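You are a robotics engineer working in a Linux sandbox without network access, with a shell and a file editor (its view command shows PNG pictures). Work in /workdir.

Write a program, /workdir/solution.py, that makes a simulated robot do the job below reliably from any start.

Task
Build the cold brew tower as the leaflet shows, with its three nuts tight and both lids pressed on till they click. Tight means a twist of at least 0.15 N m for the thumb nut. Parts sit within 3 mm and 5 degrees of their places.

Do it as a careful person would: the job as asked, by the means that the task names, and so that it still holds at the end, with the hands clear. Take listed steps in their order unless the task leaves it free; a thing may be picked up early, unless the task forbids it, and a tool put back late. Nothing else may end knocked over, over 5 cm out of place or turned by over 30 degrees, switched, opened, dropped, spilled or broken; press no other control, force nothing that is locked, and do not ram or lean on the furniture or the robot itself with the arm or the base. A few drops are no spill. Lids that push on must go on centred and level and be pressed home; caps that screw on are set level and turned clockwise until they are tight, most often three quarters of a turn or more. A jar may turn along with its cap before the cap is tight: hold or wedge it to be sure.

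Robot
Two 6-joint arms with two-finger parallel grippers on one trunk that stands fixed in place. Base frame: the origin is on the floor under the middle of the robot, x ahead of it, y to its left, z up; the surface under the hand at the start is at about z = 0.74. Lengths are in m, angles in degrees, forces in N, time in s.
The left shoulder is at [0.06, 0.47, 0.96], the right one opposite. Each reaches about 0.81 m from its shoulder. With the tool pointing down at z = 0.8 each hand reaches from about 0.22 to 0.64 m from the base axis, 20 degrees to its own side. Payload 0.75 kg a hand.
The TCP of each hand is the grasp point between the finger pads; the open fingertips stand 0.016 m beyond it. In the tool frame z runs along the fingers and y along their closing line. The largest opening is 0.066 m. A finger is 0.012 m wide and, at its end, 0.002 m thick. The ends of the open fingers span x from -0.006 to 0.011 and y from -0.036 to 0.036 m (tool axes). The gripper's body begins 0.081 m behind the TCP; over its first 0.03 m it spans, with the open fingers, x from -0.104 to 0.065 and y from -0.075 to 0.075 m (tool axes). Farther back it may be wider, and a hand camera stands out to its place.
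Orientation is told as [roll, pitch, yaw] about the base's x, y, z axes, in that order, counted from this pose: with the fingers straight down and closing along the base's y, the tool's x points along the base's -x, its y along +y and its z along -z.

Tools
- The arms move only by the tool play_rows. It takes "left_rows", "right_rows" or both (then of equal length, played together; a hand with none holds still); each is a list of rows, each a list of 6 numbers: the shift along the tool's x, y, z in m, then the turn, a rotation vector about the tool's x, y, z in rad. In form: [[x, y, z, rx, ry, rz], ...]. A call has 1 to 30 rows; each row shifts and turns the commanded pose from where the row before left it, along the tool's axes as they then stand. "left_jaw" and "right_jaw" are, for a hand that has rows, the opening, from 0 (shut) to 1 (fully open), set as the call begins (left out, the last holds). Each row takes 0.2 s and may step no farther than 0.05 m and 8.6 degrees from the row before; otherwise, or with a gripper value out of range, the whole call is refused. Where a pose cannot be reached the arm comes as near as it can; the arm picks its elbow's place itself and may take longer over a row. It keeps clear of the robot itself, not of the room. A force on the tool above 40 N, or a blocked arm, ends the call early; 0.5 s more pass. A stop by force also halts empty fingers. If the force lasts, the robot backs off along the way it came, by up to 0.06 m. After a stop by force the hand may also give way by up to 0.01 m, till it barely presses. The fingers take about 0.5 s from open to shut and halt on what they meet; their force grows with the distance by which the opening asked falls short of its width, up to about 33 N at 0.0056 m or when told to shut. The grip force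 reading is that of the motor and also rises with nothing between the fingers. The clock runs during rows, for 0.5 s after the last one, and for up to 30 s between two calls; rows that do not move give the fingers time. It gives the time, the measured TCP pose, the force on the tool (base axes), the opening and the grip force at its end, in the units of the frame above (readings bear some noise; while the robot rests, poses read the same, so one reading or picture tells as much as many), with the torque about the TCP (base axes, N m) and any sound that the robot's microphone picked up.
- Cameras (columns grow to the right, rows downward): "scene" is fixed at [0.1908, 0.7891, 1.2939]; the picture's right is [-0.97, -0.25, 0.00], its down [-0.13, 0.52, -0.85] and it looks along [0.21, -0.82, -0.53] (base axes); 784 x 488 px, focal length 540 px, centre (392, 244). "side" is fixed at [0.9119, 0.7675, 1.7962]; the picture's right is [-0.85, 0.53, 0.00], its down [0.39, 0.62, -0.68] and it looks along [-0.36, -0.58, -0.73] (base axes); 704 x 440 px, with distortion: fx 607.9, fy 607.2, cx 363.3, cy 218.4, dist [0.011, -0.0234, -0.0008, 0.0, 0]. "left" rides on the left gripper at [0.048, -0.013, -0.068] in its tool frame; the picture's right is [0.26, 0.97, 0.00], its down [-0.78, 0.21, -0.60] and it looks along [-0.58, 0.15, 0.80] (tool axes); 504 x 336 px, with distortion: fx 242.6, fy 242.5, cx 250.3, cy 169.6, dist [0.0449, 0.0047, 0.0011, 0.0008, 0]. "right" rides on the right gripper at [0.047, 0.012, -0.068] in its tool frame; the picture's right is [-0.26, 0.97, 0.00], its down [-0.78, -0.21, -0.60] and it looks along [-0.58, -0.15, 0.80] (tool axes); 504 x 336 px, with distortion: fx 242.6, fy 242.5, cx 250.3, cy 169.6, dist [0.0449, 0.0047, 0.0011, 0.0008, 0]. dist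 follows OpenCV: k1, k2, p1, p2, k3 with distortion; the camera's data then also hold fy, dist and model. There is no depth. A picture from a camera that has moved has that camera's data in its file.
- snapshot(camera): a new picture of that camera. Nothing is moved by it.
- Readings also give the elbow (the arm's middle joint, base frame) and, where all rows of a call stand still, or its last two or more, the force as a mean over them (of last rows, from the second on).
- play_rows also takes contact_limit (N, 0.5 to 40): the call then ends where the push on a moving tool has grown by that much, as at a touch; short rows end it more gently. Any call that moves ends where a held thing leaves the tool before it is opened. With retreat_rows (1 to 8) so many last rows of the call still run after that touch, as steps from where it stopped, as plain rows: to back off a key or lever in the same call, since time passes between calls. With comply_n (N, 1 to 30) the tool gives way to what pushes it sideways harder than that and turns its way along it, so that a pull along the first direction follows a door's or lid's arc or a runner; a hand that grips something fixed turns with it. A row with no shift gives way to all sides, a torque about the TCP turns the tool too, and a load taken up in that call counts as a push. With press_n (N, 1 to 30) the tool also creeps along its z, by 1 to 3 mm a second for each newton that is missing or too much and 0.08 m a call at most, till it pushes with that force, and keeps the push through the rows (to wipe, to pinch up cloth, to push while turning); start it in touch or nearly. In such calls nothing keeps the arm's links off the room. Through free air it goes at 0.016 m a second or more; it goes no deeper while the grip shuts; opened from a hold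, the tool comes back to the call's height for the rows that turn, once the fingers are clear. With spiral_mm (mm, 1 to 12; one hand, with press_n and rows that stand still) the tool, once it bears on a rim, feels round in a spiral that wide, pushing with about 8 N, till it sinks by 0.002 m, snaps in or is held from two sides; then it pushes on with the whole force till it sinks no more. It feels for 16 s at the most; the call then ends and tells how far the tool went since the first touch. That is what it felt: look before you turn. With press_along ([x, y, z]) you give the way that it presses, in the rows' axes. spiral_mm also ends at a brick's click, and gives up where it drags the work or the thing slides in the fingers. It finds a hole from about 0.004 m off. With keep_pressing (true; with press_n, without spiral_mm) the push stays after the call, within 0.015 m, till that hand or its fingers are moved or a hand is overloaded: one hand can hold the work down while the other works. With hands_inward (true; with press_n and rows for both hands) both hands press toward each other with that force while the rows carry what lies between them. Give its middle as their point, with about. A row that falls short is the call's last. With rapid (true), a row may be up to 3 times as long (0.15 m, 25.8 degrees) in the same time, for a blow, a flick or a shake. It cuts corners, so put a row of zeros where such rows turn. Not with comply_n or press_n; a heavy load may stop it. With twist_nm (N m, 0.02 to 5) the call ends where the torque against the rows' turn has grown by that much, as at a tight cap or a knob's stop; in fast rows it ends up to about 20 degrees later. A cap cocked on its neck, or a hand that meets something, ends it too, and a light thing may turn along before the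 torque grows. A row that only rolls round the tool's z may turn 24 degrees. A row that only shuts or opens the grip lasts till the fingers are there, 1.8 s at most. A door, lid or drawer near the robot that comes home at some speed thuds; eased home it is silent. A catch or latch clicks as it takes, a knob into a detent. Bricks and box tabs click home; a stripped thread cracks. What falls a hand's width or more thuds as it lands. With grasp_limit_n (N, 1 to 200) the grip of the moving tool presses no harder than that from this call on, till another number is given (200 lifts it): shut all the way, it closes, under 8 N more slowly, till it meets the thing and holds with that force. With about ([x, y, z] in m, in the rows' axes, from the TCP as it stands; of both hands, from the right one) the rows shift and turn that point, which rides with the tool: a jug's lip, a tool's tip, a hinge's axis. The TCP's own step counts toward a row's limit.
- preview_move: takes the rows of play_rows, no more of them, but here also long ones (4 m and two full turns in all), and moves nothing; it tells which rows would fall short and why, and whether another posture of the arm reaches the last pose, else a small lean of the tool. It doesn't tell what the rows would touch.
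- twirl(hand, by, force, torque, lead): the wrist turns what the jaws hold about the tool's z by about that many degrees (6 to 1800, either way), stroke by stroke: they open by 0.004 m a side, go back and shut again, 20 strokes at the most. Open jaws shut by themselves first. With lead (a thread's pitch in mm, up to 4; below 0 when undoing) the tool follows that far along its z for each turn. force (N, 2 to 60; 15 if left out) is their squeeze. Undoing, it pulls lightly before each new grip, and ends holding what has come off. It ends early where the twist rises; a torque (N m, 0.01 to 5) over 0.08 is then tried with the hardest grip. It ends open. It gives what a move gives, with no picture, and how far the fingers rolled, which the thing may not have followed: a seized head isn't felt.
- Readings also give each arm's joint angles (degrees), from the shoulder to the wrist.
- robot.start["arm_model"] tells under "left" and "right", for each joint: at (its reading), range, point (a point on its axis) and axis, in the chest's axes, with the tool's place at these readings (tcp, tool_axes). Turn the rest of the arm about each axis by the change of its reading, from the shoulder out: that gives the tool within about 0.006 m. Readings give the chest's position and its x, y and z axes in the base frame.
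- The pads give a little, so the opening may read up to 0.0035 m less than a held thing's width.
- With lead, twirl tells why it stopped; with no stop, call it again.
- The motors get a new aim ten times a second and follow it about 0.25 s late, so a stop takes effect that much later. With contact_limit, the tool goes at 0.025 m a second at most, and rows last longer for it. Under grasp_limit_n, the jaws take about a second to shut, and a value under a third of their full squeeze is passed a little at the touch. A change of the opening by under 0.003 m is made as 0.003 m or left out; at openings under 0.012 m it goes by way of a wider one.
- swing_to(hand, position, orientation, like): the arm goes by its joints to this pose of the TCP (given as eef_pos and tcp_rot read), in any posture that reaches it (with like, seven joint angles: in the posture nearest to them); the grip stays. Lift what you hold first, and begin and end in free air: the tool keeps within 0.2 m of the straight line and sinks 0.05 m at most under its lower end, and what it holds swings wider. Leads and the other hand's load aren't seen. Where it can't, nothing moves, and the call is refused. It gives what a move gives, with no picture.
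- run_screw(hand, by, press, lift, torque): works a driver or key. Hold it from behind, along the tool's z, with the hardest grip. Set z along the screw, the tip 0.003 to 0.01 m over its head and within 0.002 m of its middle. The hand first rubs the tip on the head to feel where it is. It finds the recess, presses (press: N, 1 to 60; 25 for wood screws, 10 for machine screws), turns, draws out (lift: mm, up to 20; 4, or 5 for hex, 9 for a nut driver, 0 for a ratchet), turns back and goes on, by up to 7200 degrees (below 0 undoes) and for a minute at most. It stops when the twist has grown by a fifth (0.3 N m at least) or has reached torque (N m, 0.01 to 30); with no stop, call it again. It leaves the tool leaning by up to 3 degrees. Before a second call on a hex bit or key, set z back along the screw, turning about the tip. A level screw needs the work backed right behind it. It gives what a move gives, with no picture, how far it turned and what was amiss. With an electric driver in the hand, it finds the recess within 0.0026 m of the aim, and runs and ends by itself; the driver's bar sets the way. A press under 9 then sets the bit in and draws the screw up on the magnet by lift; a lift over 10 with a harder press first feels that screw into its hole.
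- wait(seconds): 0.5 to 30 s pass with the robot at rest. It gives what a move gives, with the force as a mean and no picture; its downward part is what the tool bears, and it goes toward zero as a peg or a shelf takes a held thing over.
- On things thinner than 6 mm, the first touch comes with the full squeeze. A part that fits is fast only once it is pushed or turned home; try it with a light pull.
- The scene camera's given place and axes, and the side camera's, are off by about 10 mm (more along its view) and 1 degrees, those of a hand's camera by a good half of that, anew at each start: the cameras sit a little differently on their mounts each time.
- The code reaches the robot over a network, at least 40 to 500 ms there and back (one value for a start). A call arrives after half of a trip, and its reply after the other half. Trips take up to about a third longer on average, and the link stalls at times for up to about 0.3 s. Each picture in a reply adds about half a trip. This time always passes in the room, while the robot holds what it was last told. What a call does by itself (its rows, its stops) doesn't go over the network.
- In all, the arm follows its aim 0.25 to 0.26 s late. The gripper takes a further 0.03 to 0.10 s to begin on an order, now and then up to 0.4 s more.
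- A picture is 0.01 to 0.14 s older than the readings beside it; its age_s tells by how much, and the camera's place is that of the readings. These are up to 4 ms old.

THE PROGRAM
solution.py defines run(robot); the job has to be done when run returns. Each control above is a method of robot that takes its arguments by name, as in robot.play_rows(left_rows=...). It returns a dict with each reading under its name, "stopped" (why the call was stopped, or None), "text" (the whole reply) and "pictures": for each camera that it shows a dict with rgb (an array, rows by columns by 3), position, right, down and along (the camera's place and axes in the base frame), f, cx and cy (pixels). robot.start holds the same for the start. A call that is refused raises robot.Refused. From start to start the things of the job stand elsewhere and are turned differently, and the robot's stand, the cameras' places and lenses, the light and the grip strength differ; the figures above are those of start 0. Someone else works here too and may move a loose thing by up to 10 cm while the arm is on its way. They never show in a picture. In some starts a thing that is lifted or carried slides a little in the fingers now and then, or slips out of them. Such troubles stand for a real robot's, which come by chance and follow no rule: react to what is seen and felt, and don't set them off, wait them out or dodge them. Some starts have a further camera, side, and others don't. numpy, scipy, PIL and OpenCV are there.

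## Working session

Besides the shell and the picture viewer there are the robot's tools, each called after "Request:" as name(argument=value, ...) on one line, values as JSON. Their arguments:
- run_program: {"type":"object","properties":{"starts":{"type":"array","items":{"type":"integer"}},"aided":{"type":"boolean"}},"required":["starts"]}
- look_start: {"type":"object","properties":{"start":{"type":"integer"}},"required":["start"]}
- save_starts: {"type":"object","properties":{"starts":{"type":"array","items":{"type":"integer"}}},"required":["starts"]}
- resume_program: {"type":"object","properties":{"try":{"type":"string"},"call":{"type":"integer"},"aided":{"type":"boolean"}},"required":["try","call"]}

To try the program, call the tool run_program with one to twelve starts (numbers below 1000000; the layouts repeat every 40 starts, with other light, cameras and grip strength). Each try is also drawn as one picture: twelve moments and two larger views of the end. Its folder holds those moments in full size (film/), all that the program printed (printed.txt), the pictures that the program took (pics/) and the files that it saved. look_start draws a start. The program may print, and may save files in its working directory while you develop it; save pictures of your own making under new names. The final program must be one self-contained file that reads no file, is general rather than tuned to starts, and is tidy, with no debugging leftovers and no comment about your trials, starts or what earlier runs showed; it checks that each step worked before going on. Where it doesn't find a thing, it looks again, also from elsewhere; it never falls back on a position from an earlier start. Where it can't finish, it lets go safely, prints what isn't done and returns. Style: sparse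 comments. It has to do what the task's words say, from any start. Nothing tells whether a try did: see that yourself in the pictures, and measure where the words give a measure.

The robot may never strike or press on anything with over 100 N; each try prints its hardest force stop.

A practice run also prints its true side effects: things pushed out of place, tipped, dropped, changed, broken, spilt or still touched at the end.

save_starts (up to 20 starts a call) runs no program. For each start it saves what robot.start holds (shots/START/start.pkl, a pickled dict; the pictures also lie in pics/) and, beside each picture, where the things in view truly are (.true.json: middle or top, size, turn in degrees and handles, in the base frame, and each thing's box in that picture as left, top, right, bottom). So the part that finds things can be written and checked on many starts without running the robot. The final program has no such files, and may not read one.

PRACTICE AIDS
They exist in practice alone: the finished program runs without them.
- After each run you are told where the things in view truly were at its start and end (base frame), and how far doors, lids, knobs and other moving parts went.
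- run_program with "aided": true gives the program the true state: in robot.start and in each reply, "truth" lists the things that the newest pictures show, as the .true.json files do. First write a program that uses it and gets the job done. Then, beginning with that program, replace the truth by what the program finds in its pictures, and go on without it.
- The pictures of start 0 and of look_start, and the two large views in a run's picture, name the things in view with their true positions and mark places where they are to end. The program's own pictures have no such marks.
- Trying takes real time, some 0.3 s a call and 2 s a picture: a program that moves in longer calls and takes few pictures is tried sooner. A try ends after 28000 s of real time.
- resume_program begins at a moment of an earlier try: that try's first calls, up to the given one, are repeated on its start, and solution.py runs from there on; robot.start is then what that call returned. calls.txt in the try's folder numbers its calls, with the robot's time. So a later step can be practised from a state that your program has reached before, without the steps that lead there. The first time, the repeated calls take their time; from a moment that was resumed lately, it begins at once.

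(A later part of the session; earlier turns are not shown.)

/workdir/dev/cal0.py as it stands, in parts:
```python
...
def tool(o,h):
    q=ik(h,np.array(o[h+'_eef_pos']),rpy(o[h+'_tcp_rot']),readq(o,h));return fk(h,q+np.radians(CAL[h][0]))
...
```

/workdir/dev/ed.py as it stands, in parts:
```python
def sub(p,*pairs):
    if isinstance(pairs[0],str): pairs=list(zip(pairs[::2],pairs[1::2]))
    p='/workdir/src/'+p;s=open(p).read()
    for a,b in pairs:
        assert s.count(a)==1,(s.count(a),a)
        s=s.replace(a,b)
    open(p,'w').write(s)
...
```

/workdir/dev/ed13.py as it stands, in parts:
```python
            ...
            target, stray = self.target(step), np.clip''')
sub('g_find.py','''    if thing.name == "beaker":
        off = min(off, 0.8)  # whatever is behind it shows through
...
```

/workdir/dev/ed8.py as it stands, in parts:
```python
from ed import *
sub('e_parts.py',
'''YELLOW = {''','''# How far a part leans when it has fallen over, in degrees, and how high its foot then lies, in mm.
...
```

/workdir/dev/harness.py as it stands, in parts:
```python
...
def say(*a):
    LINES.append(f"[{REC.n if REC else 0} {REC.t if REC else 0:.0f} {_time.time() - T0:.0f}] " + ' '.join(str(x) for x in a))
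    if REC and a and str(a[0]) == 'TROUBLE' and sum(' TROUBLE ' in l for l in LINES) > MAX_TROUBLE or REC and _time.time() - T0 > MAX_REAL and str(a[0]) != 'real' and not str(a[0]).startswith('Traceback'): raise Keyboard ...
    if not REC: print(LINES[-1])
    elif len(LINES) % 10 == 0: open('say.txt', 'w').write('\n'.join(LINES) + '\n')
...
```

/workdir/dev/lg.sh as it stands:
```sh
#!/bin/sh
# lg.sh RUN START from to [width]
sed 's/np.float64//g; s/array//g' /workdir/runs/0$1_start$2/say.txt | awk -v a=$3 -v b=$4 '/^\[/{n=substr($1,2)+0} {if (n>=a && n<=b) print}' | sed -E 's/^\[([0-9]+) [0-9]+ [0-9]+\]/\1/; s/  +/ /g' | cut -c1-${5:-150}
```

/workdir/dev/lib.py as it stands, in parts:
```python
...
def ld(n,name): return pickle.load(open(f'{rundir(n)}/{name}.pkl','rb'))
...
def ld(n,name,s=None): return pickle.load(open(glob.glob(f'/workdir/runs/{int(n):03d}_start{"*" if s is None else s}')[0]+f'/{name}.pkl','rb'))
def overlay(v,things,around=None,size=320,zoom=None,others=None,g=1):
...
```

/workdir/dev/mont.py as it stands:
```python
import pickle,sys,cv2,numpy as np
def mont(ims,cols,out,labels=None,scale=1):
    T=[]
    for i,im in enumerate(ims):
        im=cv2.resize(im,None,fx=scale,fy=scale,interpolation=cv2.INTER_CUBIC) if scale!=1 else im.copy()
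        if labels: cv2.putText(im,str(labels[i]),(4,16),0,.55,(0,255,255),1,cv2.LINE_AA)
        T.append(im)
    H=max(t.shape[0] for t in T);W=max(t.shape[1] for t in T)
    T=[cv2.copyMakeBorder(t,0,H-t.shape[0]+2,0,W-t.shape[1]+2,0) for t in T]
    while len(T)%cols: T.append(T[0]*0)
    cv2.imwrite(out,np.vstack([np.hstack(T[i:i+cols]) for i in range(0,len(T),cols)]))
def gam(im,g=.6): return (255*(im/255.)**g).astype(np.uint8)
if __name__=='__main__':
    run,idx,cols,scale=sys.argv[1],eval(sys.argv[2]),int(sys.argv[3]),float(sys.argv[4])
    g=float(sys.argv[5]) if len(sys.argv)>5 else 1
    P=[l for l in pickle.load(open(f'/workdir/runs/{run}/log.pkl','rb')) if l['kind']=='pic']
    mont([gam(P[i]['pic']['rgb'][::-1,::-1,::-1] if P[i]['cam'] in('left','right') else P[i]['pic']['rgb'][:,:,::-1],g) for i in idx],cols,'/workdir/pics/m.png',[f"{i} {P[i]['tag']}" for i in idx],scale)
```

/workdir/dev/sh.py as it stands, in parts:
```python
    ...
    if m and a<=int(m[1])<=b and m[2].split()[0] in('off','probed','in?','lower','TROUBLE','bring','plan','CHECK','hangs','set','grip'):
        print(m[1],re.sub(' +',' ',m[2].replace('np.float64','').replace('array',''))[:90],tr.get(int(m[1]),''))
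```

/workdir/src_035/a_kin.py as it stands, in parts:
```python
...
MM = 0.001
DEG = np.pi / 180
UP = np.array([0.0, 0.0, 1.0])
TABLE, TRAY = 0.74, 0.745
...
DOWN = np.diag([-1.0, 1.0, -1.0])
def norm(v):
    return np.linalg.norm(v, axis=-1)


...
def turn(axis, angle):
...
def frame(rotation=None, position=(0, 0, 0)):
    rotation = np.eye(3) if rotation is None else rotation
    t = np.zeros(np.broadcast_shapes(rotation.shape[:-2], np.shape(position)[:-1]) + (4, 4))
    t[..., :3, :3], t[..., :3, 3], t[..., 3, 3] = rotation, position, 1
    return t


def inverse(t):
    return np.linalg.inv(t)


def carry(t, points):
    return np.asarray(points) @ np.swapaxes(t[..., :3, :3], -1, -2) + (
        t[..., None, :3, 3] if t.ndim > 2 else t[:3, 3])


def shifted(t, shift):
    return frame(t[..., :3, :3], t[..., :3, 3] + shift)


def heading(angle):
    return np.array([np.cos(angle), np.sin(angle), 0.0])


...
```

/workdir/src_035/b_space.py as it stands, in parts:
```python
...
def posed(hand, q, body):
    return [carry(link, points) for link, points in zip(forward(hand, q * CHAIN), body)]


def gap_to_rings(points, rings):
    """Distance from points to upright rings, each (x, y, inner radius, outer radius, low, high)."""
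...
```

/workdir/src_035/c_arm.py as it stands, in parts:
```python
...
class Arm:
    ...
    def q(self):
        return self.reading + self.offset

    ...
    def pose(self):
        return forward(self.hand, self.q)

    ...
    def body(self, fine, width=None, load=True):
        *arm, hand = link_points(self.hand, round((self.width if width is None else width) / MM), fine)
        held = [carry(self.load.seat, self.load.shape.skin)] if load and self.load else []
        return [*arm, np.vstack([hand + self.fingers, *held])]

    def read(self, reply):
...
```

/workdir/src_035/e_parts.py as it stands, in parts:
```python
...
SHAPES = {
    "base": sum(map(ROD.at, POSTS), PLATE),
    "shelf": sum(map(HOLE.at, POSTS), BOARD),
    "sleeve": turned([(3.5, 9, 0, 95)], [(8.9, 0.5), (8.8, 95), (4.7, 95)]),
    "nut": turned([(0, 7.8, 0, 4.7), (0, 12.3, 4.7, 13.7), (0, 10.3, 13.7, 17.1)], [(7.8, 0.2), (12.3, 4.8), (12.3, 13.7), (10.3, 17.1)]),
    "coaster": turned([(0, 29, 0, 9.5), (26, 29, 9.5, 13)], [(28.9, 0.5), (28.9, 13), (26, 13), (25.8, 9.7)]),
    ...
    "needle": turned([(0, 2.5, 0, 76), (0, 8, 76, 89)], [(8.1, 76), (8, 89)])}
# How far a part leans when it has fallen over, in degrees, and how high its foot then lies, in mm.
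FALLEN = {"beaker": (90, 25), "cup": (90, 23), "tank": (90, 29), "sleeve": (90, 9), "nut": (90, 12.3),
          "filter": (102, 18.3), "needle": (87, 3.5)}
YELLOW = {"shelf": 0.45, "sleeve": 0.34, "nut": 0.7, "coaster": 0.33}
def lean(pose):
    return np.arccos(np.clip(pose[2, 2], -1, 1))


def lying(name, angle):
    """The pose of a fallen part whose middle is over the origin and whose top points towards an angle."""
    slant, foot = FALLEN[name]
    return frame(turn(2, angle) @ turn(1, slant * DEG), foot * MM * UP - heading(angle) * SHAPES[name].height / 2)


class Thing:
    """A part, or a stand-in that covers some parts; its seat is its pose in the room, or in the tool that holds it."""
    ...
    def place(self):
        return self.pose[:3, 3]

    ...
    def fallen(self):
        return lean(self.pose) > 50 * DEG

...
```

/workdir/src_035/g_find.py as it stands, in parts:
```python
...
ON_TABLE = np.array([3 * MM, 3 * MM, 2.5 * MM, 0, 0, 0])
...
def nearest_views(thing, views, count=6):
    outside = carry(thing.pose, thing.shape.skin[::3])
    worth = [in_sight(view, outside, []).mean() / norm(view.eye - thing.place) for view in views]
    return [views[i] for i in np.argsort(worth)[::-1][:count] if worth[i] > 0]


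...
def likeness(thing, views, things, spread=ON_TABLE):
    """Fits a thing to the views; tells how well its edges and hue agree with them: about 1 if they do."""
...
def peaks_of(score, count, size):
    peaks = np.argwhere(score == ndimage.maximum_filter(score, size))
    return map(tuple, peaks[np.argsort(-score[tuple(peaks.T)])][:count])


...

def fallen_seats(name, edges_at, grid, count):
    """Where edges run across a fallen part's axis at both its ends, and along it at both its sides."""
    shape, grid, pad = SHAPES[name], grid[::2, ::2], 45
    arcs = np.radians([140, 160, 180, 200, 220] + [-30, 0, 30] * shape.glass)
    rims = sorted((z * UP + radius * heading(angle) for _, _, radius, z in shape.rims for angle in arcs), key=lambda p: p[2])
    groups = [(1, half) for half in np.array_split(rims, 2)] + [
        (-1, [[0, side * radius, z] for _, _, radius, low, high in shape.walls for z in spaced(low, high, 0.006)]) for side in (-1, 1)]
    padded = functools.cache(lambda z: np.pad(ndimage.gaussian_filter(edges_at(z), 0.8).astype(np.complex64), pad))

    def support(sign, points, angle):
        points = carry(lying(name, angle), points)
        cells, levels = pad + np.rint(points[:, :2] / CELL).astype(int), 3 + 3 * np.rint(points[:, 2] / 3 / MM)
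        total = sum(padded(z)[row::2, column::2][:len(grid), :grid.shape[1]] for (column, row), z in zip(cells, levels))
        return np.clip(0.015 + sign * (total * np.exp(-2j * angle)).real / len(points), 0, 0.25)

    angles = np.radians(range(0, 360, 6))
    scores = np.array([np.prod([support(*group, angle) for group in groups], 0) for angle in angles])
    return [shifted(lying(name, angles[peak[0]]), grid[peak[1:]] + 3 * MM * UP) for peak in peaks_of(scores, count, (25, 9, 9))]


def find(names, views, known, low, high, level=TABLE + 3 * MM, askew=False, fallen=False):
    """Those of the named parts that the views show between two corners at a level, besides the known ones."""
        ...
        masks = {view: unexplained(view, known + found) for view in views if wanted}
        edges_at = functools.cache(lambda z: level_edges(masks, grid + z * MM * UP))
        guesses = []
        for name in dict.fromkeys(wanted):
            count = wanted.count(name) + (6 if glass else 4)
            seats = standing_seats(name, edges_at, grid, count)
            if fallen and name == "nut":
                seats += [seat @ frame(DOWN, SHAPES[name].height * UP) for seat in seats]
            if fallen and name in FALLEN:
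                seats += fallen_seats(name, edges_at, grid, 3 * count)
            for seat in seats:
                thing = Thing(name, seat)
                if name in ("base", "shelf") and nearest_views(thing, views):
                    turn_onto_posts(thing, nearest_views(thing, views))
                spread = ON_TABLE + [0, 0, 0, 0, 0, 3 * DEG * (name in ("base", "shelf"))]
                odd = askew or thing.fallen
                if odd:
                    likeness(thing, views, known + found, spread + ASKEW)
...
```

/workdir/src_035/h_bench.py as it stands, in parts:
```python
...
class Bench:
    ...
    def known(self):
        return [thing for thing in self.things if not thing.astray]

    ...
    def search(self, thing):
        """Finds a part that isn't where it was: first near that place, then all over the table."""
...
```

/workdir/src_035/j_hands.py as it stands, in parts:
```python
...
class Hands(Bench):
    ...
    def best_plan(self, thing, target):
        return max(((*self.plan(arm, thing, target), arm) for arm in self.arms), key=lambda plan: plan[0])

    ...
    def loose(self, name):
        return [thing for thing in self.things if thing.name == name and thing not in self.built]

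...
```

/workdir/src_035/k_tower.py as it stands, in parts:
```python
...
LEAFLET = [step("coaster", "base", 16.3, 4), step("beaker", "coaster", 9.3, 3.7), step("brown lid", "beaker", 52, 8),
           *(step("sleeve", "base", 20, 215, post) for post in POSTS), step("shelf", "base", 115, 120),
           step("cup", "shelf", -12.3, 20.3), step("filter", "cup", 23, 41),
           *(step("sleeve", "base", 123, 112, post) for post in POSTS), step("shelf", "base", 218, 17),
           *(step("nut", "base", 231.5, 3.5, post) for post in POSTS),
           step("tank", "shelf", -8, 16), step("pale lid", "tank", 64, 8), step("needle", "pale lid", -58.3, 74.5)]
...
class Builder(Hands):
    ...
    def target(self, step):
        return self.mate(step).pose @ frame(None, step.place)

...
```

View /workdir/pics/m1.png

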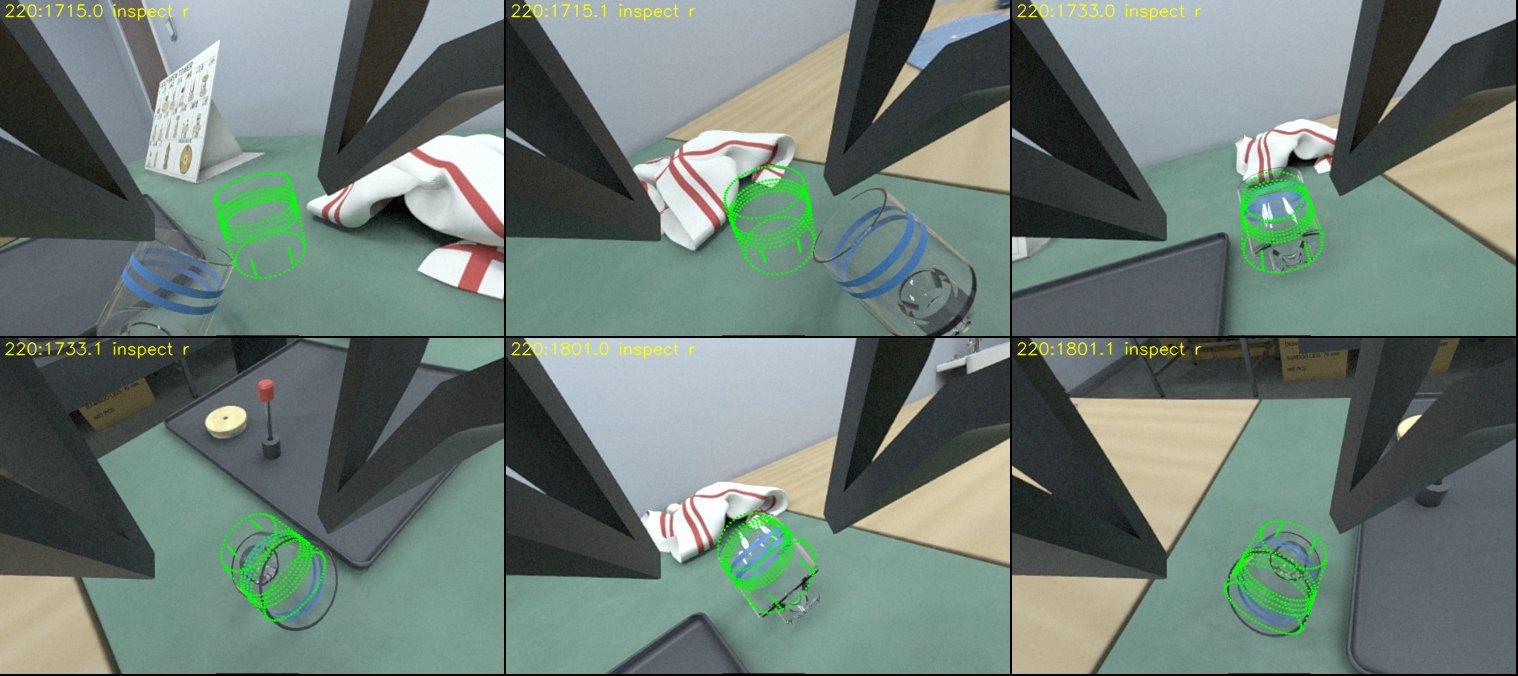

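View /workdir/pics/m.png

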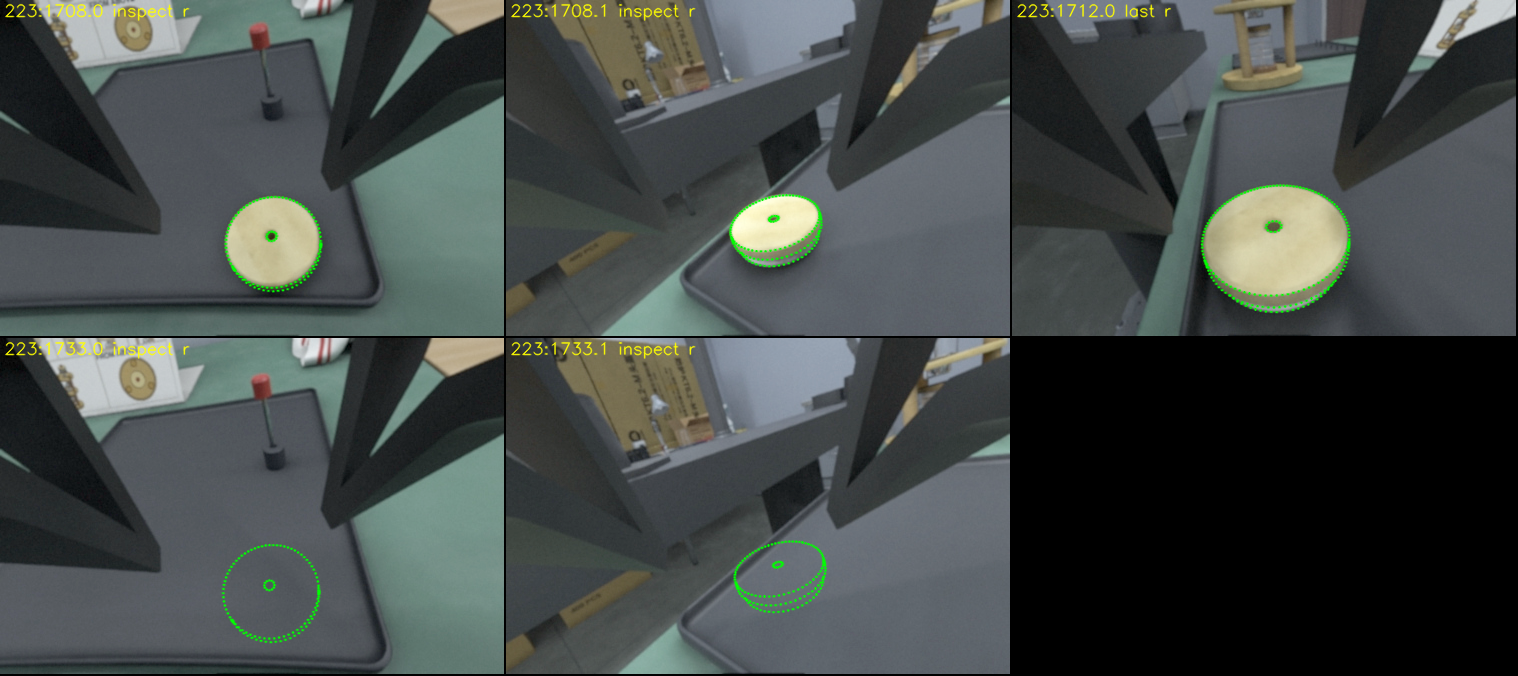

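```bash
cd /workdir/dev; cat > m2.py <<'E'
import glob,re,numpy as np
rows=[]
for f in sorted(glob.glob('/workdir/runs/03[15]_*/say.txt')+glob.glob('/workdir/runs/029_*/say.txt')):
    L=open(f).read().split('\n'); name=None; last=None
    for i,l in enumerate(L):
        m=re.search(r'\] (?:plan|relay) ([a-z ]+?) (left|right|[0-9])',l)
        if m: name=m.group(1)
        if 'middle plan' in l: name='MID'
        m=re.search(r'\] reach \[(.*?)\] \[(.*?)\]',l)
        if m: last=(np.array(m.group(1).split(),float),np.array(m.group(2).split(),float))
        m=re.search(r'\] grip ([0-9.]+) \[(.*?)\]',l)
        if m and last: rows.append((f.split('/')[-2],l.split()[0],name,last[0],last[1],float(m.group(1)),m.group(2),'TROUBLE' in L[i+1])); last=None
fz=np.array([r[4][2] for r in rows]); print(len(rows),np.percentile(fz,[1,10,50,90,97,99]))
for r in rows:
    if r[4][2]>5 or r[7] or np.linalg.norm(r[3])>2.2: print(*r)
E
python3 m2.py; grep -c "reach " ../runs/035*/say.txt | tr '\n' ' '
```

```text
641 [-4.26 -2.    1.6   2.9   3.8   4.7 ]
029_start106 [212 beaker [0.27 1.4  2.37] [-2.1 -1.   2.3] 48.8 0.07 0.02 0.44 False
029_start76 [1014 shelf [-1.34  1.07  2.02] [-2.1 -1.8  2.4] 51.8 -1.23  0.29  1.91 False
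029_start77 [343 brown lid [-0.95 -0.32  0.48] [ 0.6 -1.6  5.3] 19.4 -1.76 -0.44 -0.36 False
029_start78 [499 sleeve [-0.69 -0.13 -2.16] [ 1.7 -0.7  1.3] 17.2 0.18 0.24 1.83 False
029_start85 [378 brown lid [-0.67 -0.71  0.08] [ 0.7 -0.8  6.5] 19.4 -0.51 -0.45 -0.33 False
029_start90 [303 brown lid [-0.08  0.41  1.17] [-6.4 -2.1  6.6] 18.8 0.33 0.41 0.89 False
029_start90 [618 shelf [ 1.88 -0.98  1.3 ] [-2.6  1.9 -0.3] 52.2  0.59 -0.69  0.47 False
031_start115 [450 sleeve [ 2.71 -2.21  2.89] [ 5.3 -5.4 -2.7] 16.9  0.24  0.18 -0.82 False
031_start115 [567 sleeve [0.35 0.12 2.56] [-4.1  3.7 -0.3] 17.3 -1.07  0.7  -2.17 False
031_start115 [902 sleeve [ 2.39 -1.06  1.76] [ 4.1 -2.4 -2.3] 16.6 -1.63  1.74 -1.92 False
031_start115 [1107 nut [ 0.89 -1.54  2.99] [-1.   0.5  6.6] 24.5  1.27 -1.71  0.88 False
031_start117 [463 sleeve [-1.76  1.66 -5.91] [ 5.5 -6.5 -1.9] 16.8  0.72 -0.25  2.07 False
031_start160 [155 coaster [-1.56 -2.18 -0.7 ] [ 0.4 -0.8  0.8] 57.2 0.71 0.89 0.98 False
031_start160 [762 sleeve [ 2.7  -0.77  2.8 ] [ 5.  -1.8 -1.1] 16.6 0.28 0.65 1.25 False
031_start164 [914 shelf [-2.41  0.75 -0.33] [ 2.4 -1.1 -0.9] 51.2 0.72 0.19 0.32 False
031_start171 [969 nut [ 1.37 -2.91  4.01] [ 3.4 -4.   4.4] 23.8  3.49 -0.9   3.74 False
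035_start212 [652 cup [0.53 0.14 2.67] [2.9 0.8 4.4] 45.1 0.57 1.08 2.43 False
035_start215 [1227 nut [-0.06  0.6  -0.73] [0.2 0.6 1.4] 28.0 -2.52 -1.13 -1.32 True
035_start216 [1425 nut [-1.66  0.96 -1.64] [ 3.9 -1.1 -0.4] 24.3  1.08 -0.61  1.68 False
035_start218 [1086 nut [-1.83 -0.04 -1.66] [ 0.3 -0.9 -2.4] 23.9 0.82 0.11 0.68 False
035_start220 [292 brown lid [-0.42 -0.48  0.16] [-0.8 -2.   5.5] 19.1 -1.71 -1.61 -1.68 False
035_start221 [916 sleeve [ 1.56 -0.5   1.75] [2.9 0.1 1.4] 16.6 -1.79 -0.11 -0.87 False
035_start223 [1721 pale lid [ 2.83 -0.88  1.34] [ 3.5 -4.9 11.9] 16.4 -3.23  0.74 -1.86 True
../runs/035_start212/say.txt:32 ../runs/035_start213/say.txt:27 ../runs/035_start214/say.txt:29 ../runs/035_start215/say.txt:29 ../runs/035_start216/say.txt:32 ../runs/035_start217/say.txt:28 ../runs/035_start218/say.txt:34 ../runs/035_start219/say.txt:25 ../runs/035_start220/say.txt:32 ../runs/035_start221/say.txt:30 ../runs/035_start222/say.txt:34 ../runs/035_start223/say.txt:24 
```

View /workdir/runs/035_start220/film.png

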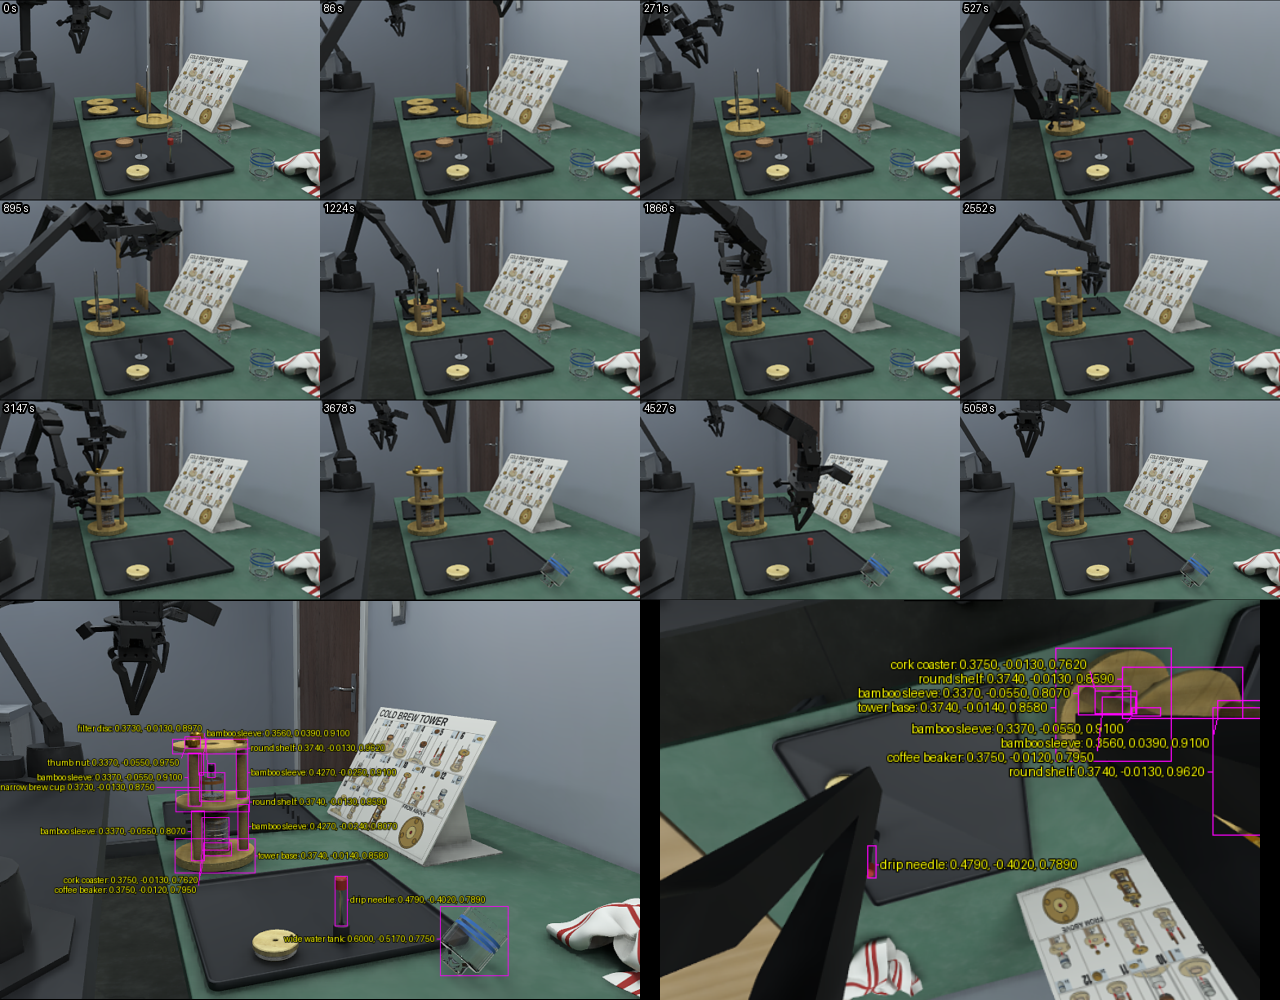

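```bash
cd /workdir/dev; sed -n 100,179p ../src/b_space.py; cat > m3.py <<'E'
from lib import *
C=ld(35,'calls',220); b=ld(35,'cp_16',220); arm=b.right
for t in b.things: t.shape=SHAPES[t.name]
tank=b.loose('tank')[0]; print(tank.place)
prev=None
for n,name,kw,o in C:
    if 1708<=n<=1716 and name!='snapshot':
        arm.read(o); q=arm.q.copy()
        if prev is not None:
            out=[]
            for c in ([.578,-.527],[.59,-.525],tank.place[:2]):
                g=[gap_to_rings(np.vstack(posed('right',x,arm.body(True))),[[*c,0,.029,.74,.814]]).min() for x in np.linspace(prev,q,30)]
                out.append(round(min(g)*1000))
            print(n,name,list(kw)[:1],round(o['time']),(arm.pose[:3,3]*1000).round(),out,arm.force,o.get('heard'))
        prev=q
E
OMP_NUM_THREADS=1 python3 m3.py
```

```text
            gap = min(gap, gap_to_rings(points[z < near[:, 5].max() + FAR], near).min())
        if self.other and gap > 0:
            gap = min(gap, self.other.query(points, distance_upper_bound=gap)[0].min())
        return gap

    def clearance(self, q, fine=True):
        body = posed(self.hand, q, self.bodies[fine])
        gap = min(gap_to_segment(body[-1], *links(self.hand, q)[1][[0, 2]]).min() - 0.04, 0.03 if fine else FAR)
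        for points in body[::-1]:
            gap = self.gap(points, gap)
        if self.other and gap > 0:
            # The robot itself keeps its arms apart by their readings.
            points = np.vstack(posed(self.hand, q - self.offset, self.bare))
            gap = min(gap, self.other_as_read.query(points, distance_upper_bound=gap + 6 * MM)[0].min() - 6 * MM)
        return gap

    def free(self, a, b, margin):
        """Whether the joints can go straight from a to b; margin gives the clearance needed at each posture."""
        if any(self.clearance(q, False) < margin(q) for q in a + np.outer([0.5, 0.2, 0.8], b - a)):
            return False
        t = 0.0
        while t < 1:
            q = a + t * (b - a)
            gap = self.clearance(q, False) - 0.012
            if gap < margin(q):
                gap = self.clearance(q)
            if gap < margin(q):
                return False
            t += max(gap - margin(q) / 2, 0.008) / max(LEVER @ np.abs(b - a), 1e-6)
        return True

    def exits(self, root):
        """Postures a little up or back from one."""
        pose, back = forward(self.hand, root), -heading(root[0])
        ways = itertools.product((0.05, 0.12, 0.22), (UP, -pose[:3, 2], unit(UP + back), back))
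        postures = [joints(self.hand, shifted(pose, length * direction), root) for length, direction in ways]
        return [q for q in postures if q is not None and leeway(q) > 0]

    def route(self, start, goal, thorough=True):
        """Corners of a free path for the joints, both ends included; it may be tight only near tight ends."""
        ends = np.array([start, goal])
        margins = np.array([min(0.8 * gap, gap - MM) for gap in map(self.clearance, ends)])

        @functools.cache
        def free(a, b, growth):
            return self.free(np.array(a), np.array(b), lambda q: min(ROOMY, *(margins + growth * np.abs(q - ends) @ LEVER)))

        if free(tuple(start), tuple(goal), 0.06):
            return [start, goal]
        outs, ins = ([[tuple(end)]] + [[tuple(end), tuple(q)] for q in self.exits(end)] for end in ends)
        options = sorted(itertools.product(outs, [[], [tuple(PARKED[self.hand])]], ins), key=lambda option: (
            np.abs(np.diff(option[0] + option[1] + option[2][::-1], axis=0)).max(1) + 0.3).sum())
        for growth, (out, via, back) in itertools.product((0.06, 0.0)[:1 + thorough], options):
            middle = out[-1:] + via + back[-1:]
            if all(free(way[0], way[-1], 0.0) for way in (out, back)) and all(map(free, middle, middle[1:], [growth] * 2)):
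                return list(np.array(out + via + back[::-1]))
        trees = [[list(np.array(way)) for way in ways if free(way[0], way[-1], 0.0)] or [[end]]
                 for ways, end in zip((outs, ins), ends)]
        return self.wander(trees, lambda q: min(ROOMY, *margins), 900 * thorough)

    def wander(self, trees, margin, patience):
        rng = np.random.default_rng()
        for step in range(patience):
            mine, theirs = trees[step % 2], trees[1 - step % 2]
            wish = rng.uniform(LOWEST, HIGHEST) * [0.7, 0.7, 0.9, 0.6, 1, 0.7]
            branch = min(mine, key=lambda b: norm(b[-1] - wish))
            q = branch[-1] + (wish - branch[-1]) * min(1, rng.uniform(0.1, 0.8) / norm(wish - branch[-1]))
            if leeway(q) < 0 or not self.free(branch[-1], q, margin):
                continue
            mine.append(branch + [q])
            meeting = min(theirs, key=lambda b: norm(b[-1] - q))
            if self.free(q, meeting[-1], margin):
                path = (mine[-1] + meeting[::-1])[::-1 if step % 2 else 1]
                short = path[:1]
                while len(path) > 1:
                    path = path[next(i for i in range(len(path) - 1, 0, -1)
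                                     if i == 1 or self.free(path[0], path[i], margin)):]
                    short.append(path[0])
                return short
        raise NoWay(f"no free way for the {self.hand} arm")
[ 0.68 -0.52  0.74]
1710 play_rows ['left_rows'] 3320 [ 309. -104. 1020.] [442, 447, 494] [-1.1 -3.8 -1.3] None
1711 play_rows ['right_rows'] 3326 [ 628. -599.  851.] [34, 33, 35] [-10.1   5.    0.9] None
1713 play_rows ['right_rows'] 3328 [ 630. -600.  907.] [37, 37, 55] [-3.5  2.1 -1.6] None
1714 play_rows ['right_rows'] 3333 [ 630. -473.  868.] [32, 30, 36] [ 7.9  0.3 -1.6] None
1716 play_rows ['right_rows'] 3336 [ 554. -379.  998.] [36, 34, 52] [ 0.9  0.6 -3. ] None
```

```bash
cd /workdir/dev; grep -n "FALLEN\|lying(\|\.fallen" ../src/*.py | cut -c1-170; python3 - <<'E'
from ed import *
sub('e_parts.py','''FALLEN = {"beaker": (90, 25), "cup": (90, 23), "tank": (90, 29), "sleeve": (90, 9), "nut": (90, 12.3),
          "filter": (102, 18.3), "needle": (87, 3.5)}''','''FALLEN = {"beaker": [(90, 25)], "cup": [(90, 23), (70, 14.5)], "tank": [(90, 29), (50, 12)], "sleeve": [(90, 9)],
          "nut": [(90, 12.3), (46, 5.6)], "filter": [(102, 18.3)], "needle": [(87, 3.5)]}''',
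'# How far a part leans when it has fallen over, in degrees, and how high its foot then lies, in mm.','# How far a part may lean when it has fallen over, in degrees, and how high its foot then lies, in mm.',
'''def lying(name, angle):''','''def lying(name, angle, kind=0):''','''    slant, foot = FALLEN[name]
    return frame(turn(2, angle) @ turn(1, slant * DEG), foot * MM * UP - heading(angle) * SHAPES[name].height / 2)''',
'''    slant, foot = np.multiply(FALLEN[name][kind], [DEG, MM])
    return frame(turn(2, angle) @ turn(1, slant), foot * UP - heading(angle) * np.sin(slant) * SHAPES[name].height / 2)''',
'return lean(self.pose) > 50 * DEG','return lean(self.pose) > 40 * DEG')
sub('g_find.py','def fallen_seats(name, edges_at, grid, count):','def fallen_seats(name, kind, edges_at, grid, count):',
'points = carry(lying(name, angle), points)','points = carry(lying(name, angle, kind), points)',
'''    return [shifted(lying(name, angles[peak[0]]), grid[peak[1:]] + 3 * MM * UP) for peak in peaks_of(scores, count, (25, 9, 9))]''',
'''    return [shifted(lying(name, angles[peak[0]], kind), grid[peak[1:]] + 3 * MM * UP)
            for peak in peaks_of(scores, count, (25, 9, 9))]''',
'''            if fallen and name in FALLEN:
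                seats += fallen_seats(name, edges_at, grid, 3 * count)''','''            for kind in range(len(FALLEN.get(name, ())) * fallen):
                seats += fallen_seats(name, kind, edges_at, grid, 3 * count)''')
E
cat > m4.py <<'E'
from lib import *
for n in (1729,1747,1821,1893):
    b,views,spots,truth=ld(35,f'stock{n}',220)
    for t in b.things: t.shape=SHAPES[t.name]
    tank=b.loose('tank')[0]; t0=time.time()
    f=find(['tank'],views,[t for t in b.known() if t is not tank],spots.min(0)[:2]-.04,spots.max(0)[:2]+.04,fallen=True)
    print(time.time()-t0)
    if f:
        tank.seat,tank.astray=f[0].seat,False
        m,g,w,a=b.best_plan(tank,b.target(LEAFLET[16])); print(tank.middle*1000,lean(tank.pose)/DEG,m,a.hand,g and (g.height,g.worth,lean(w.tool@frame(DOWN))/DEG,w.tool[2,1],lean(inverse(tank.pose)@w.tool@frame(DOWN))/DEG))
mont([overlay(v,[tank],tank,size=300,zoom=150,others=b.things) for v in nearest_views(tank,views,4)],4,'/workdir/pics/m.png',['']*4)
E
OMP_NUM_THREADS=1 python3 m4.py 2>&1 | sed 's/np.float64//g' | cut -c1-250
```

```text
../src/e_parts.py:60:FALLEN = {"beaker": (90, 25), "cup": (90, 23), "tank": (90, 29), "sleeve": (90, 9), "nut": (90, 12.3),
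../src/e_parts.py:69:def lying(name, angle):
../src/e_parts.py:71:    slant, foot = FALLEN[name]
../src/g_find.py:96:    if thing.fallen:
../src/g_find.py:104:    if thing.name == "beaker" or thing.name == "filter" and thing.fallen:
../src/g_find.py:135:        points = carry(lying(name, angle), points)
../src/g_find.py:142:    return [shifted(lying(name, angles[peak[0]]), grid[peak[1:]] + 3 * MM * UP) for peak in peaks_of(scores, count, (25, 9, 9))]
../src/g_find.py:159:            if fallen and name in FALLEN:
../src/g_find.py:166:                odd = askew or thing.fallen
../src/i_grips.py:33:    return usual + [usual[0]._replace(tilts=np.radians(range(45, 141, 10)), worth=0.7)] * int(thing.fallen)
../src/j_hands.py:89:            steep = thing.fallen or not (thing.shape.glass or self.in_tower(thing.place))
../src/j_hands.py:115:        floor = bottom - (0.01 if bottom > self.built[0].place[2] + 0.011 else 2 * MM * thing.fallen)
../src/j_hands.py:116:        pad = PAD + 3 * MM * UP * (thing.fallen and not thing.shape.glass)
../src/j_hands.py:132:        return min(grip.opening, grip.width + (9 if self.in_tower(thing.place) else 12 if thing.fallen else 30) * MM)
../src/j_hands.py:245:                [shifted(lying(thing.name, bearing(SHOULDER[self.nearest_arm(place).hand] - place)), place)
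../src/j_hands.py:246:                 for place in self.places_for(thing, max(shape.radius, shape.height / 2)) if thing.name in FALLEN])
../src/j_hands.py:277:            for rest in rests[:6 if thing.fallen else None]:
[0 0 32] guesses [((1.15), 'tank', [593.0, -527.0, 774.0], 47, 1), ((1.13), 'tank', [593.0, -527.0, 774.0], 47, 1), ((0.57), 'tank', [582.0, -525.0, 777.0], 81, -5), ((0.53), 'tank', [581.0, -528.0, 779.0], 81, -2)]
32.167800188064575
[ 593.21 -527.41  774.35] 46.611343518844244 1.3137760295015921 right (0.054, 1.0, (6.66487343226681), (0.015626032258715183), (40.00000000000003))
[0 0 65] guesses [((1.07), 'tank', [594.0, -527.0, 775.0], 46, 2), ((0.94), 'tank', [592.0, -527.0, 775.0], 51, 1), ((0.45), 'tank', [588.0, -527.0, 777.0], 0, 0), ((0.37), 'tank', [611.0, -527.0, 779.0], 0, 0)]
31.254687547683716
[ 594.17 -527.12  774.63] 46.1773340383109 1.3171905366212016 right (0.054, 1.0, (6.227705842794894), (-0.014601718867106789), (40.00000000000002))
[0 0 100] guesses [((1.18), 'tank', [593.0, -527.0, 775.0], 46, 1), ((1.17), 'tank', [593.0, -527.0, 775.0], 46, 1), ((0.45), 'tank', [589.0, -527.0, 776.0], 0, 0), ((0.35), 'tank', [611.0, -523.0, 778.0], 84, -169)]
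33.237783908843994
[ 593.38 -526.93  775.4 ] 46.184767208401084 1.3133453401820916 right (0.054, 1.0, (4.3697651291632456), (-0.036061432096032776), (50.0))
[0 0 135] guesses [((0.93), 'tank', [594.0, -527.0, 774.0], 46, 1), ((0.92), 'tank', [594.0, -527.0, 774.0], 46, 1), ((0.4), 'tank', [587.0, -524.0, 776.0], 0, 0), ((0.38), 'tank', [610.0, -530.0, 773.0], 84, 167)]
33.870386838912964
[ 593.93 -527.29  774.27] 46.31876036485598 1.315265992260157 right (0.054, 1.0, (6.3693516115467945), (0.014816319507627318), (40.00000000000002))
```

View /workdir/pics/m.png

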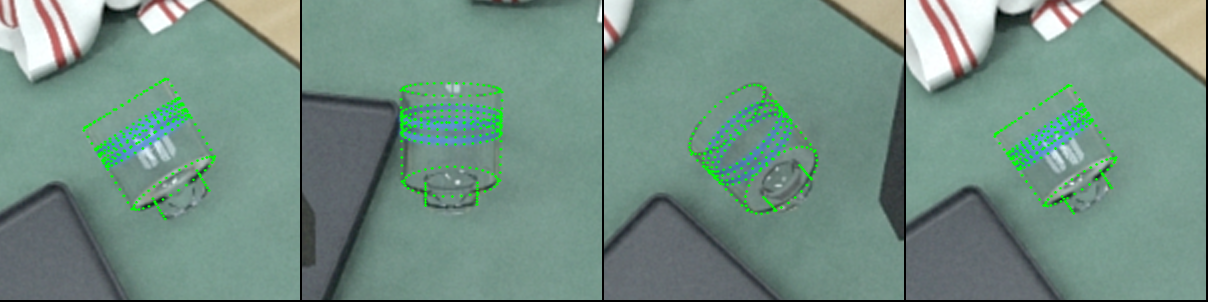

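```bash
cd /workdir/dev; python3 - <<'E'
from ed import *
sub('e_parts.py','(70, 14.5)], "tank": [(90, 29), (50, 12)]','(68, 14.3)], "tank": [(90, 29), (47, 11.5)]','return lean(self.pose) > 40 * DEG','return lean(self.pose) > 38 * DEG')
E
grep -H "TROUBLE" ../runs/035_start21*/say.txt ../runs/035_start22[12]/say.txt | cut -c12-150; n=$(grep "no sleeve can" ../runs/035_start214/say.txt | sed -E 's/^\[([0-9]+).*/\1/'); ./lg.sh 35 214 $((n-130)) $((n+40)) 170 | grep -vE "^[0-9]+ (tower|viewpoints|reach|last|guesses)"
```

```text
_start213/say.txt:[607 1171 1369] TROUBLE Halted('the cup has slipped from the fingers')
_start213/say.txt:[650 1258 1453] TROUBLE Halted('the cup has slipped from the fingers')
_start214/say.txt:[1030 1877 2173] TROUBLE Trouble('no sleeve can be had')
_start214/say.txt:[1623 3036 5654] TROUBLE Trouble("the nut isn't in its place")
_start215/say.txt:[1200 2435 3717] TROUBLE Trouble("the nut wasn't caught")
_start215/say.txt:[1228 2508 3769] TROUBLE Trouble("the nut wasn't caught")
_start218/say.txt:[121 242 325] TROUBLE Halted('stopped in row 26 (left hand): the held thing left the tool; the commanded pose is now the 
_start221/say.txt:[1339 2554 5129] TROUBLE Trouble("the nut can't be made out")
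_start222/say.txt:[677 1302 1510] TROUBLE Halted('the cup has slipped from the fingers')
904 in hand 1 [1.07] 1.07 [77. 77. 86.] pad [-0. -0.27 -0.25] foot [ 0.03 -0.16 -0.24] [-0.26 0.09 -0.35] 17.1 arms [0.09 1.29 0.51]
904 gauge 224/242 23/28 177/227 [0.89 0.69 0.52] tower [ 0.15 -0.37 -0.25] [-0. 0.01 0.13] local [-0.08 0.13 0. ] foot [-0.04 -0.32 0.01]
904 in? [ 1.58 -12.41 0.21]
905 lower 66 [-0.07 -1.38 1.5 ] [ 1.3 -1.3 3.5]
906 lower 32 [ 0.18 -0.97 1.03] [ 0.4 -1.3 2.9]
907 lower -2 [ 0.64 -0.7 1.27] [ 0. -0.9 3. ]
916 CHECK sleeve 1.24 [-0.37 0.73 -0.2 ] [-0.14 0.09]
916 CHECKPOINT 11
916 ===== sleeve
954 stock 2.0 doubt [] wanted ['sleeve'] found []
992 stock 2.0 doubt [] wanted ['sleeve'] found []
1030 stock 2.0 doubt [] wanted ['sleeve'] found []
1030 TROUBLE Trouble('no sleeve can be had')
```

```bash
cd /workdir/dev; grep " stock " ../runs/035_start214/say.txt | cut -c1-200; ./lg.sh 35 214 1030 1100 170 | grep -vE "^[0-9]+ (tower|viewpoints|reach|guesses)"; cat > m5.py <<'E'
from lib import *
b,views,spots,truth=ld(35,'stock954',214)
for t in b.things: t.shape=SHAPES[t.name]
b0=ld(35,'cp_0',214); print([(t.name,(t.place*1000).round()) for t in b0.things if t.name=='sleeve'])
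for y in (.25,.2,.15,.1,.05,0):
    t=Thing('sleeve',frame(None,[.563,y,.745])); print(y,likeness(t,views,b.known(),ON_TABLE*2),t.place*1000)
print(b.leaflet, spots[:,0].max())
E
OMP_NUM_THREADS=1 python3 m5.py; for s in ../runs/035_start2*; do echo -n "$(awk '/CHECKPOINT 0/{exit} / stock /{n++} END{print n}' $s/say.txt) "; done
```

```text
[98 160 230] stock 2.0 doubt [] wanted  found 17
[120 222 311] stock 2.0 doubt [] wanted ['sleeve'] found [('sleeve', [565.0, -2.0, 750.0]), ('sleeve', [565.0, 98.0, 751.0])]
[142 268 355] stock 2.0 doubt [] wanted ['sleeve'] found []
[164 316 399] stock 2.0 doubt [] wanted ['sleeve'] found []
[731 1362 1567] stock 0.16 doubt ['filter'] wanted ['sleeve'] found [('filter', [479.0, -502.0, 749.0])]
[954 1751 2079] stock 2.0 doubt [] wanted ['sleeve'] found []
[992 1814 2126] stock 2.0 doubt [] wanted ['sleeve'] found []
[1030 1877 2173] stock 2.0 doubt [] wanted ['sleeve'] found []
[1076 1962 2234] stock 2.0 doubt [] wanted [] found [('sleeve', [565.0, 48.0, 749.0])]
1030 stock 2.0 doubt [] wanted ['sleeve'] found []
1030 TROUBLE Trouble('no sleeve can be had')
1076 stock 2.0 doubt [] wanted [] found [('sleeve', [565.0, 48.0, 749.0])]
1082 inspect sleeve 0.97 [ 1.48 -0.07 0.65] [566.49 48.13 749.95]
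1082 plan sleeve right 1.08 (0.0, 75, 0.074, ([ 38., 62., 62., -59., -32., 48.]))
1089 last look 0.94 48.0 0.91 [-0.19 -0.06 0.93]
1095 grip 16.8 [-0.44 0.62 0.19]
1097 in hand 1 [1.08] 1.1 [72.] pad [-0.96 -0.79 0.23] foot [-0.84 -0.84 0.23] [ 0.04 -0. -0.1 ] 16.8 arms [0. 0. 0.]
1097 bring 1.04 [[76.0, -15.0, 133.0, 90.0, -58.0, -65.0], [76.0, 6.0, 143.0, 72.0, -63.0, -30.0]]
1100 in hand 1 [1.14] 1.17 [72.] pad [0.71 1.02 0.58] foot [0.82 0.97 0.58] [ 0.02 -0. -0.1 ] 16.8 arms [0. 0. 0.]
[('sleeve', array([566., 247., 750.])), ('sleeve', array([565., 148., 749.])), ('sleeve', array([567., 195., 749.])), ('sleeve', array([565.,  -2., 750.])), ('sleeve', array([565.,  98., 751.]))]
0.25 0.0 [562.9  250.1  744.97]
0.2 0.0 [563.04 200.   744.97]
0.15 0.0 [568.99 147.64 743.97]
0.1 0.16803937995491594 [571.4   80.74 741.02]
0.05 1.078676533872276 [564.31  48.7  751.62]
0 0.1072635294988751 [554.97  11.93 745.19]
(array([ 0.74, -0.22,  0.88]), array([ 0.87,  0.03, -0.49])) 0.7699999999999998
1 2 4 1 1 1 1 2 1 2 1 1 
```

```bash
cd /workdir/dev; ls ../runs/035_start21[349]/stock* ../runs/035_start221/stock*; cat > m6.py <<'E'
from lib import *
import sys
for s,n in [(214,142),(214,954),(214,992),(214,1030)]:
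    b,views,spots,truth=ld(35,f'stock{n}',s)
    for t in b.things: t.shape=SHAPES[t.name]
    table=(spots.min(0)[:2]-.04,spots.max(0)[:2]+.04)
    for level in (TABLE+.003,TRAY+.004,TRAY+.008,TABLE-.002):
        t0=time.time(); f=find(['sleeve'],views,b.known(),*table,level)
        print(s,n,level,[(t.place*1000).round() for t in f],round(time.time()-t0,1))
E
OMP_NUM_THREADS=1 python3 m6.py;  grep " stock 2.0" ../runs/035_start21[39]/say.txt ../runs/035_start221/say.txt | cut -c1-220
```

```text
../runs/035_start213/stock117.pkl
../runs/035_start213/stock633.pkl
../runs/035_start213/stock676.pkl
../runs/035_start214/stock1030.pkl
../runs/035_start214/stock1076.pkl
../runs/035_start214/stock120.pkl
../runs/035_start214/stock142.pkl
../runs/035_start214/stock164.pkl
../runs/035_start214/stock731.pkl
../runs/035_start214/stock954.pkl
../runs/035_start214/stock992.pkl
../runs/035_start219/stock1050.pkl
../runs/035_start219/stock120.pkl
../runs/035_start221/stock118.pkl
214 142 0.743 [] 3.7
214 142 0.749 [array([565.,  48., 752.])] 3.5
214 142 0.753 [array([565.,  48., 752.])] 3.9
214 142 0.738 [] 3.6
214 954 0.743 [] 1.7
214 954 0.749 [array([564.,  49., 752.])] 1.8
214 954 0.753 [array([564.,  49., 752.])] 2.1
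214 954 0.738 [] 2.1
214 992 0.743 [] 2.3
214 992 0.749 [array([565.,  49., 751.])] 1.9
214 992 0.753 [] 1.8
214 992 0.738 [] 1.7
214 1030 0.743 [] 1.7
214 1030 0.749 [array([565.,  48., 752.])] 1.9
214 1030 0.753 [] 1.9
214 1030 0.738 [] 2.0
../runs/035_start213/say.txt:[95 156 284] stock 2.0 doubt [] wanted  found 19
../runs/035_start213/say.txt:[117 224 340] stock 2.0 doubt [] wanted [] found [('sleeve', [603.0, 155.0, 747.0])]
../runs/035_start219/say.txt:[98 168 300] stock 2.0 doubt [] wanted  found 18
../runs/035_start219/say.txt:[120 236 362] stock 2.0 doubt [] wanted [] found [('sleeve', [544.0, 215.0, 748.0]), ('beaker', [512.0, -173.0, 747.0])]
../runs/035_start221/say.txt:[96 159 286] stock 2.0 doubt [] wanted  found 18
../runs/035_start221/say.txt:[118 224 339] stock 2.0 doubt [] wanted [] found [('sleeve', [557.0, 179.0, 748.0]), ('sleeve', [560.0, 129.0, 747.0])]
```

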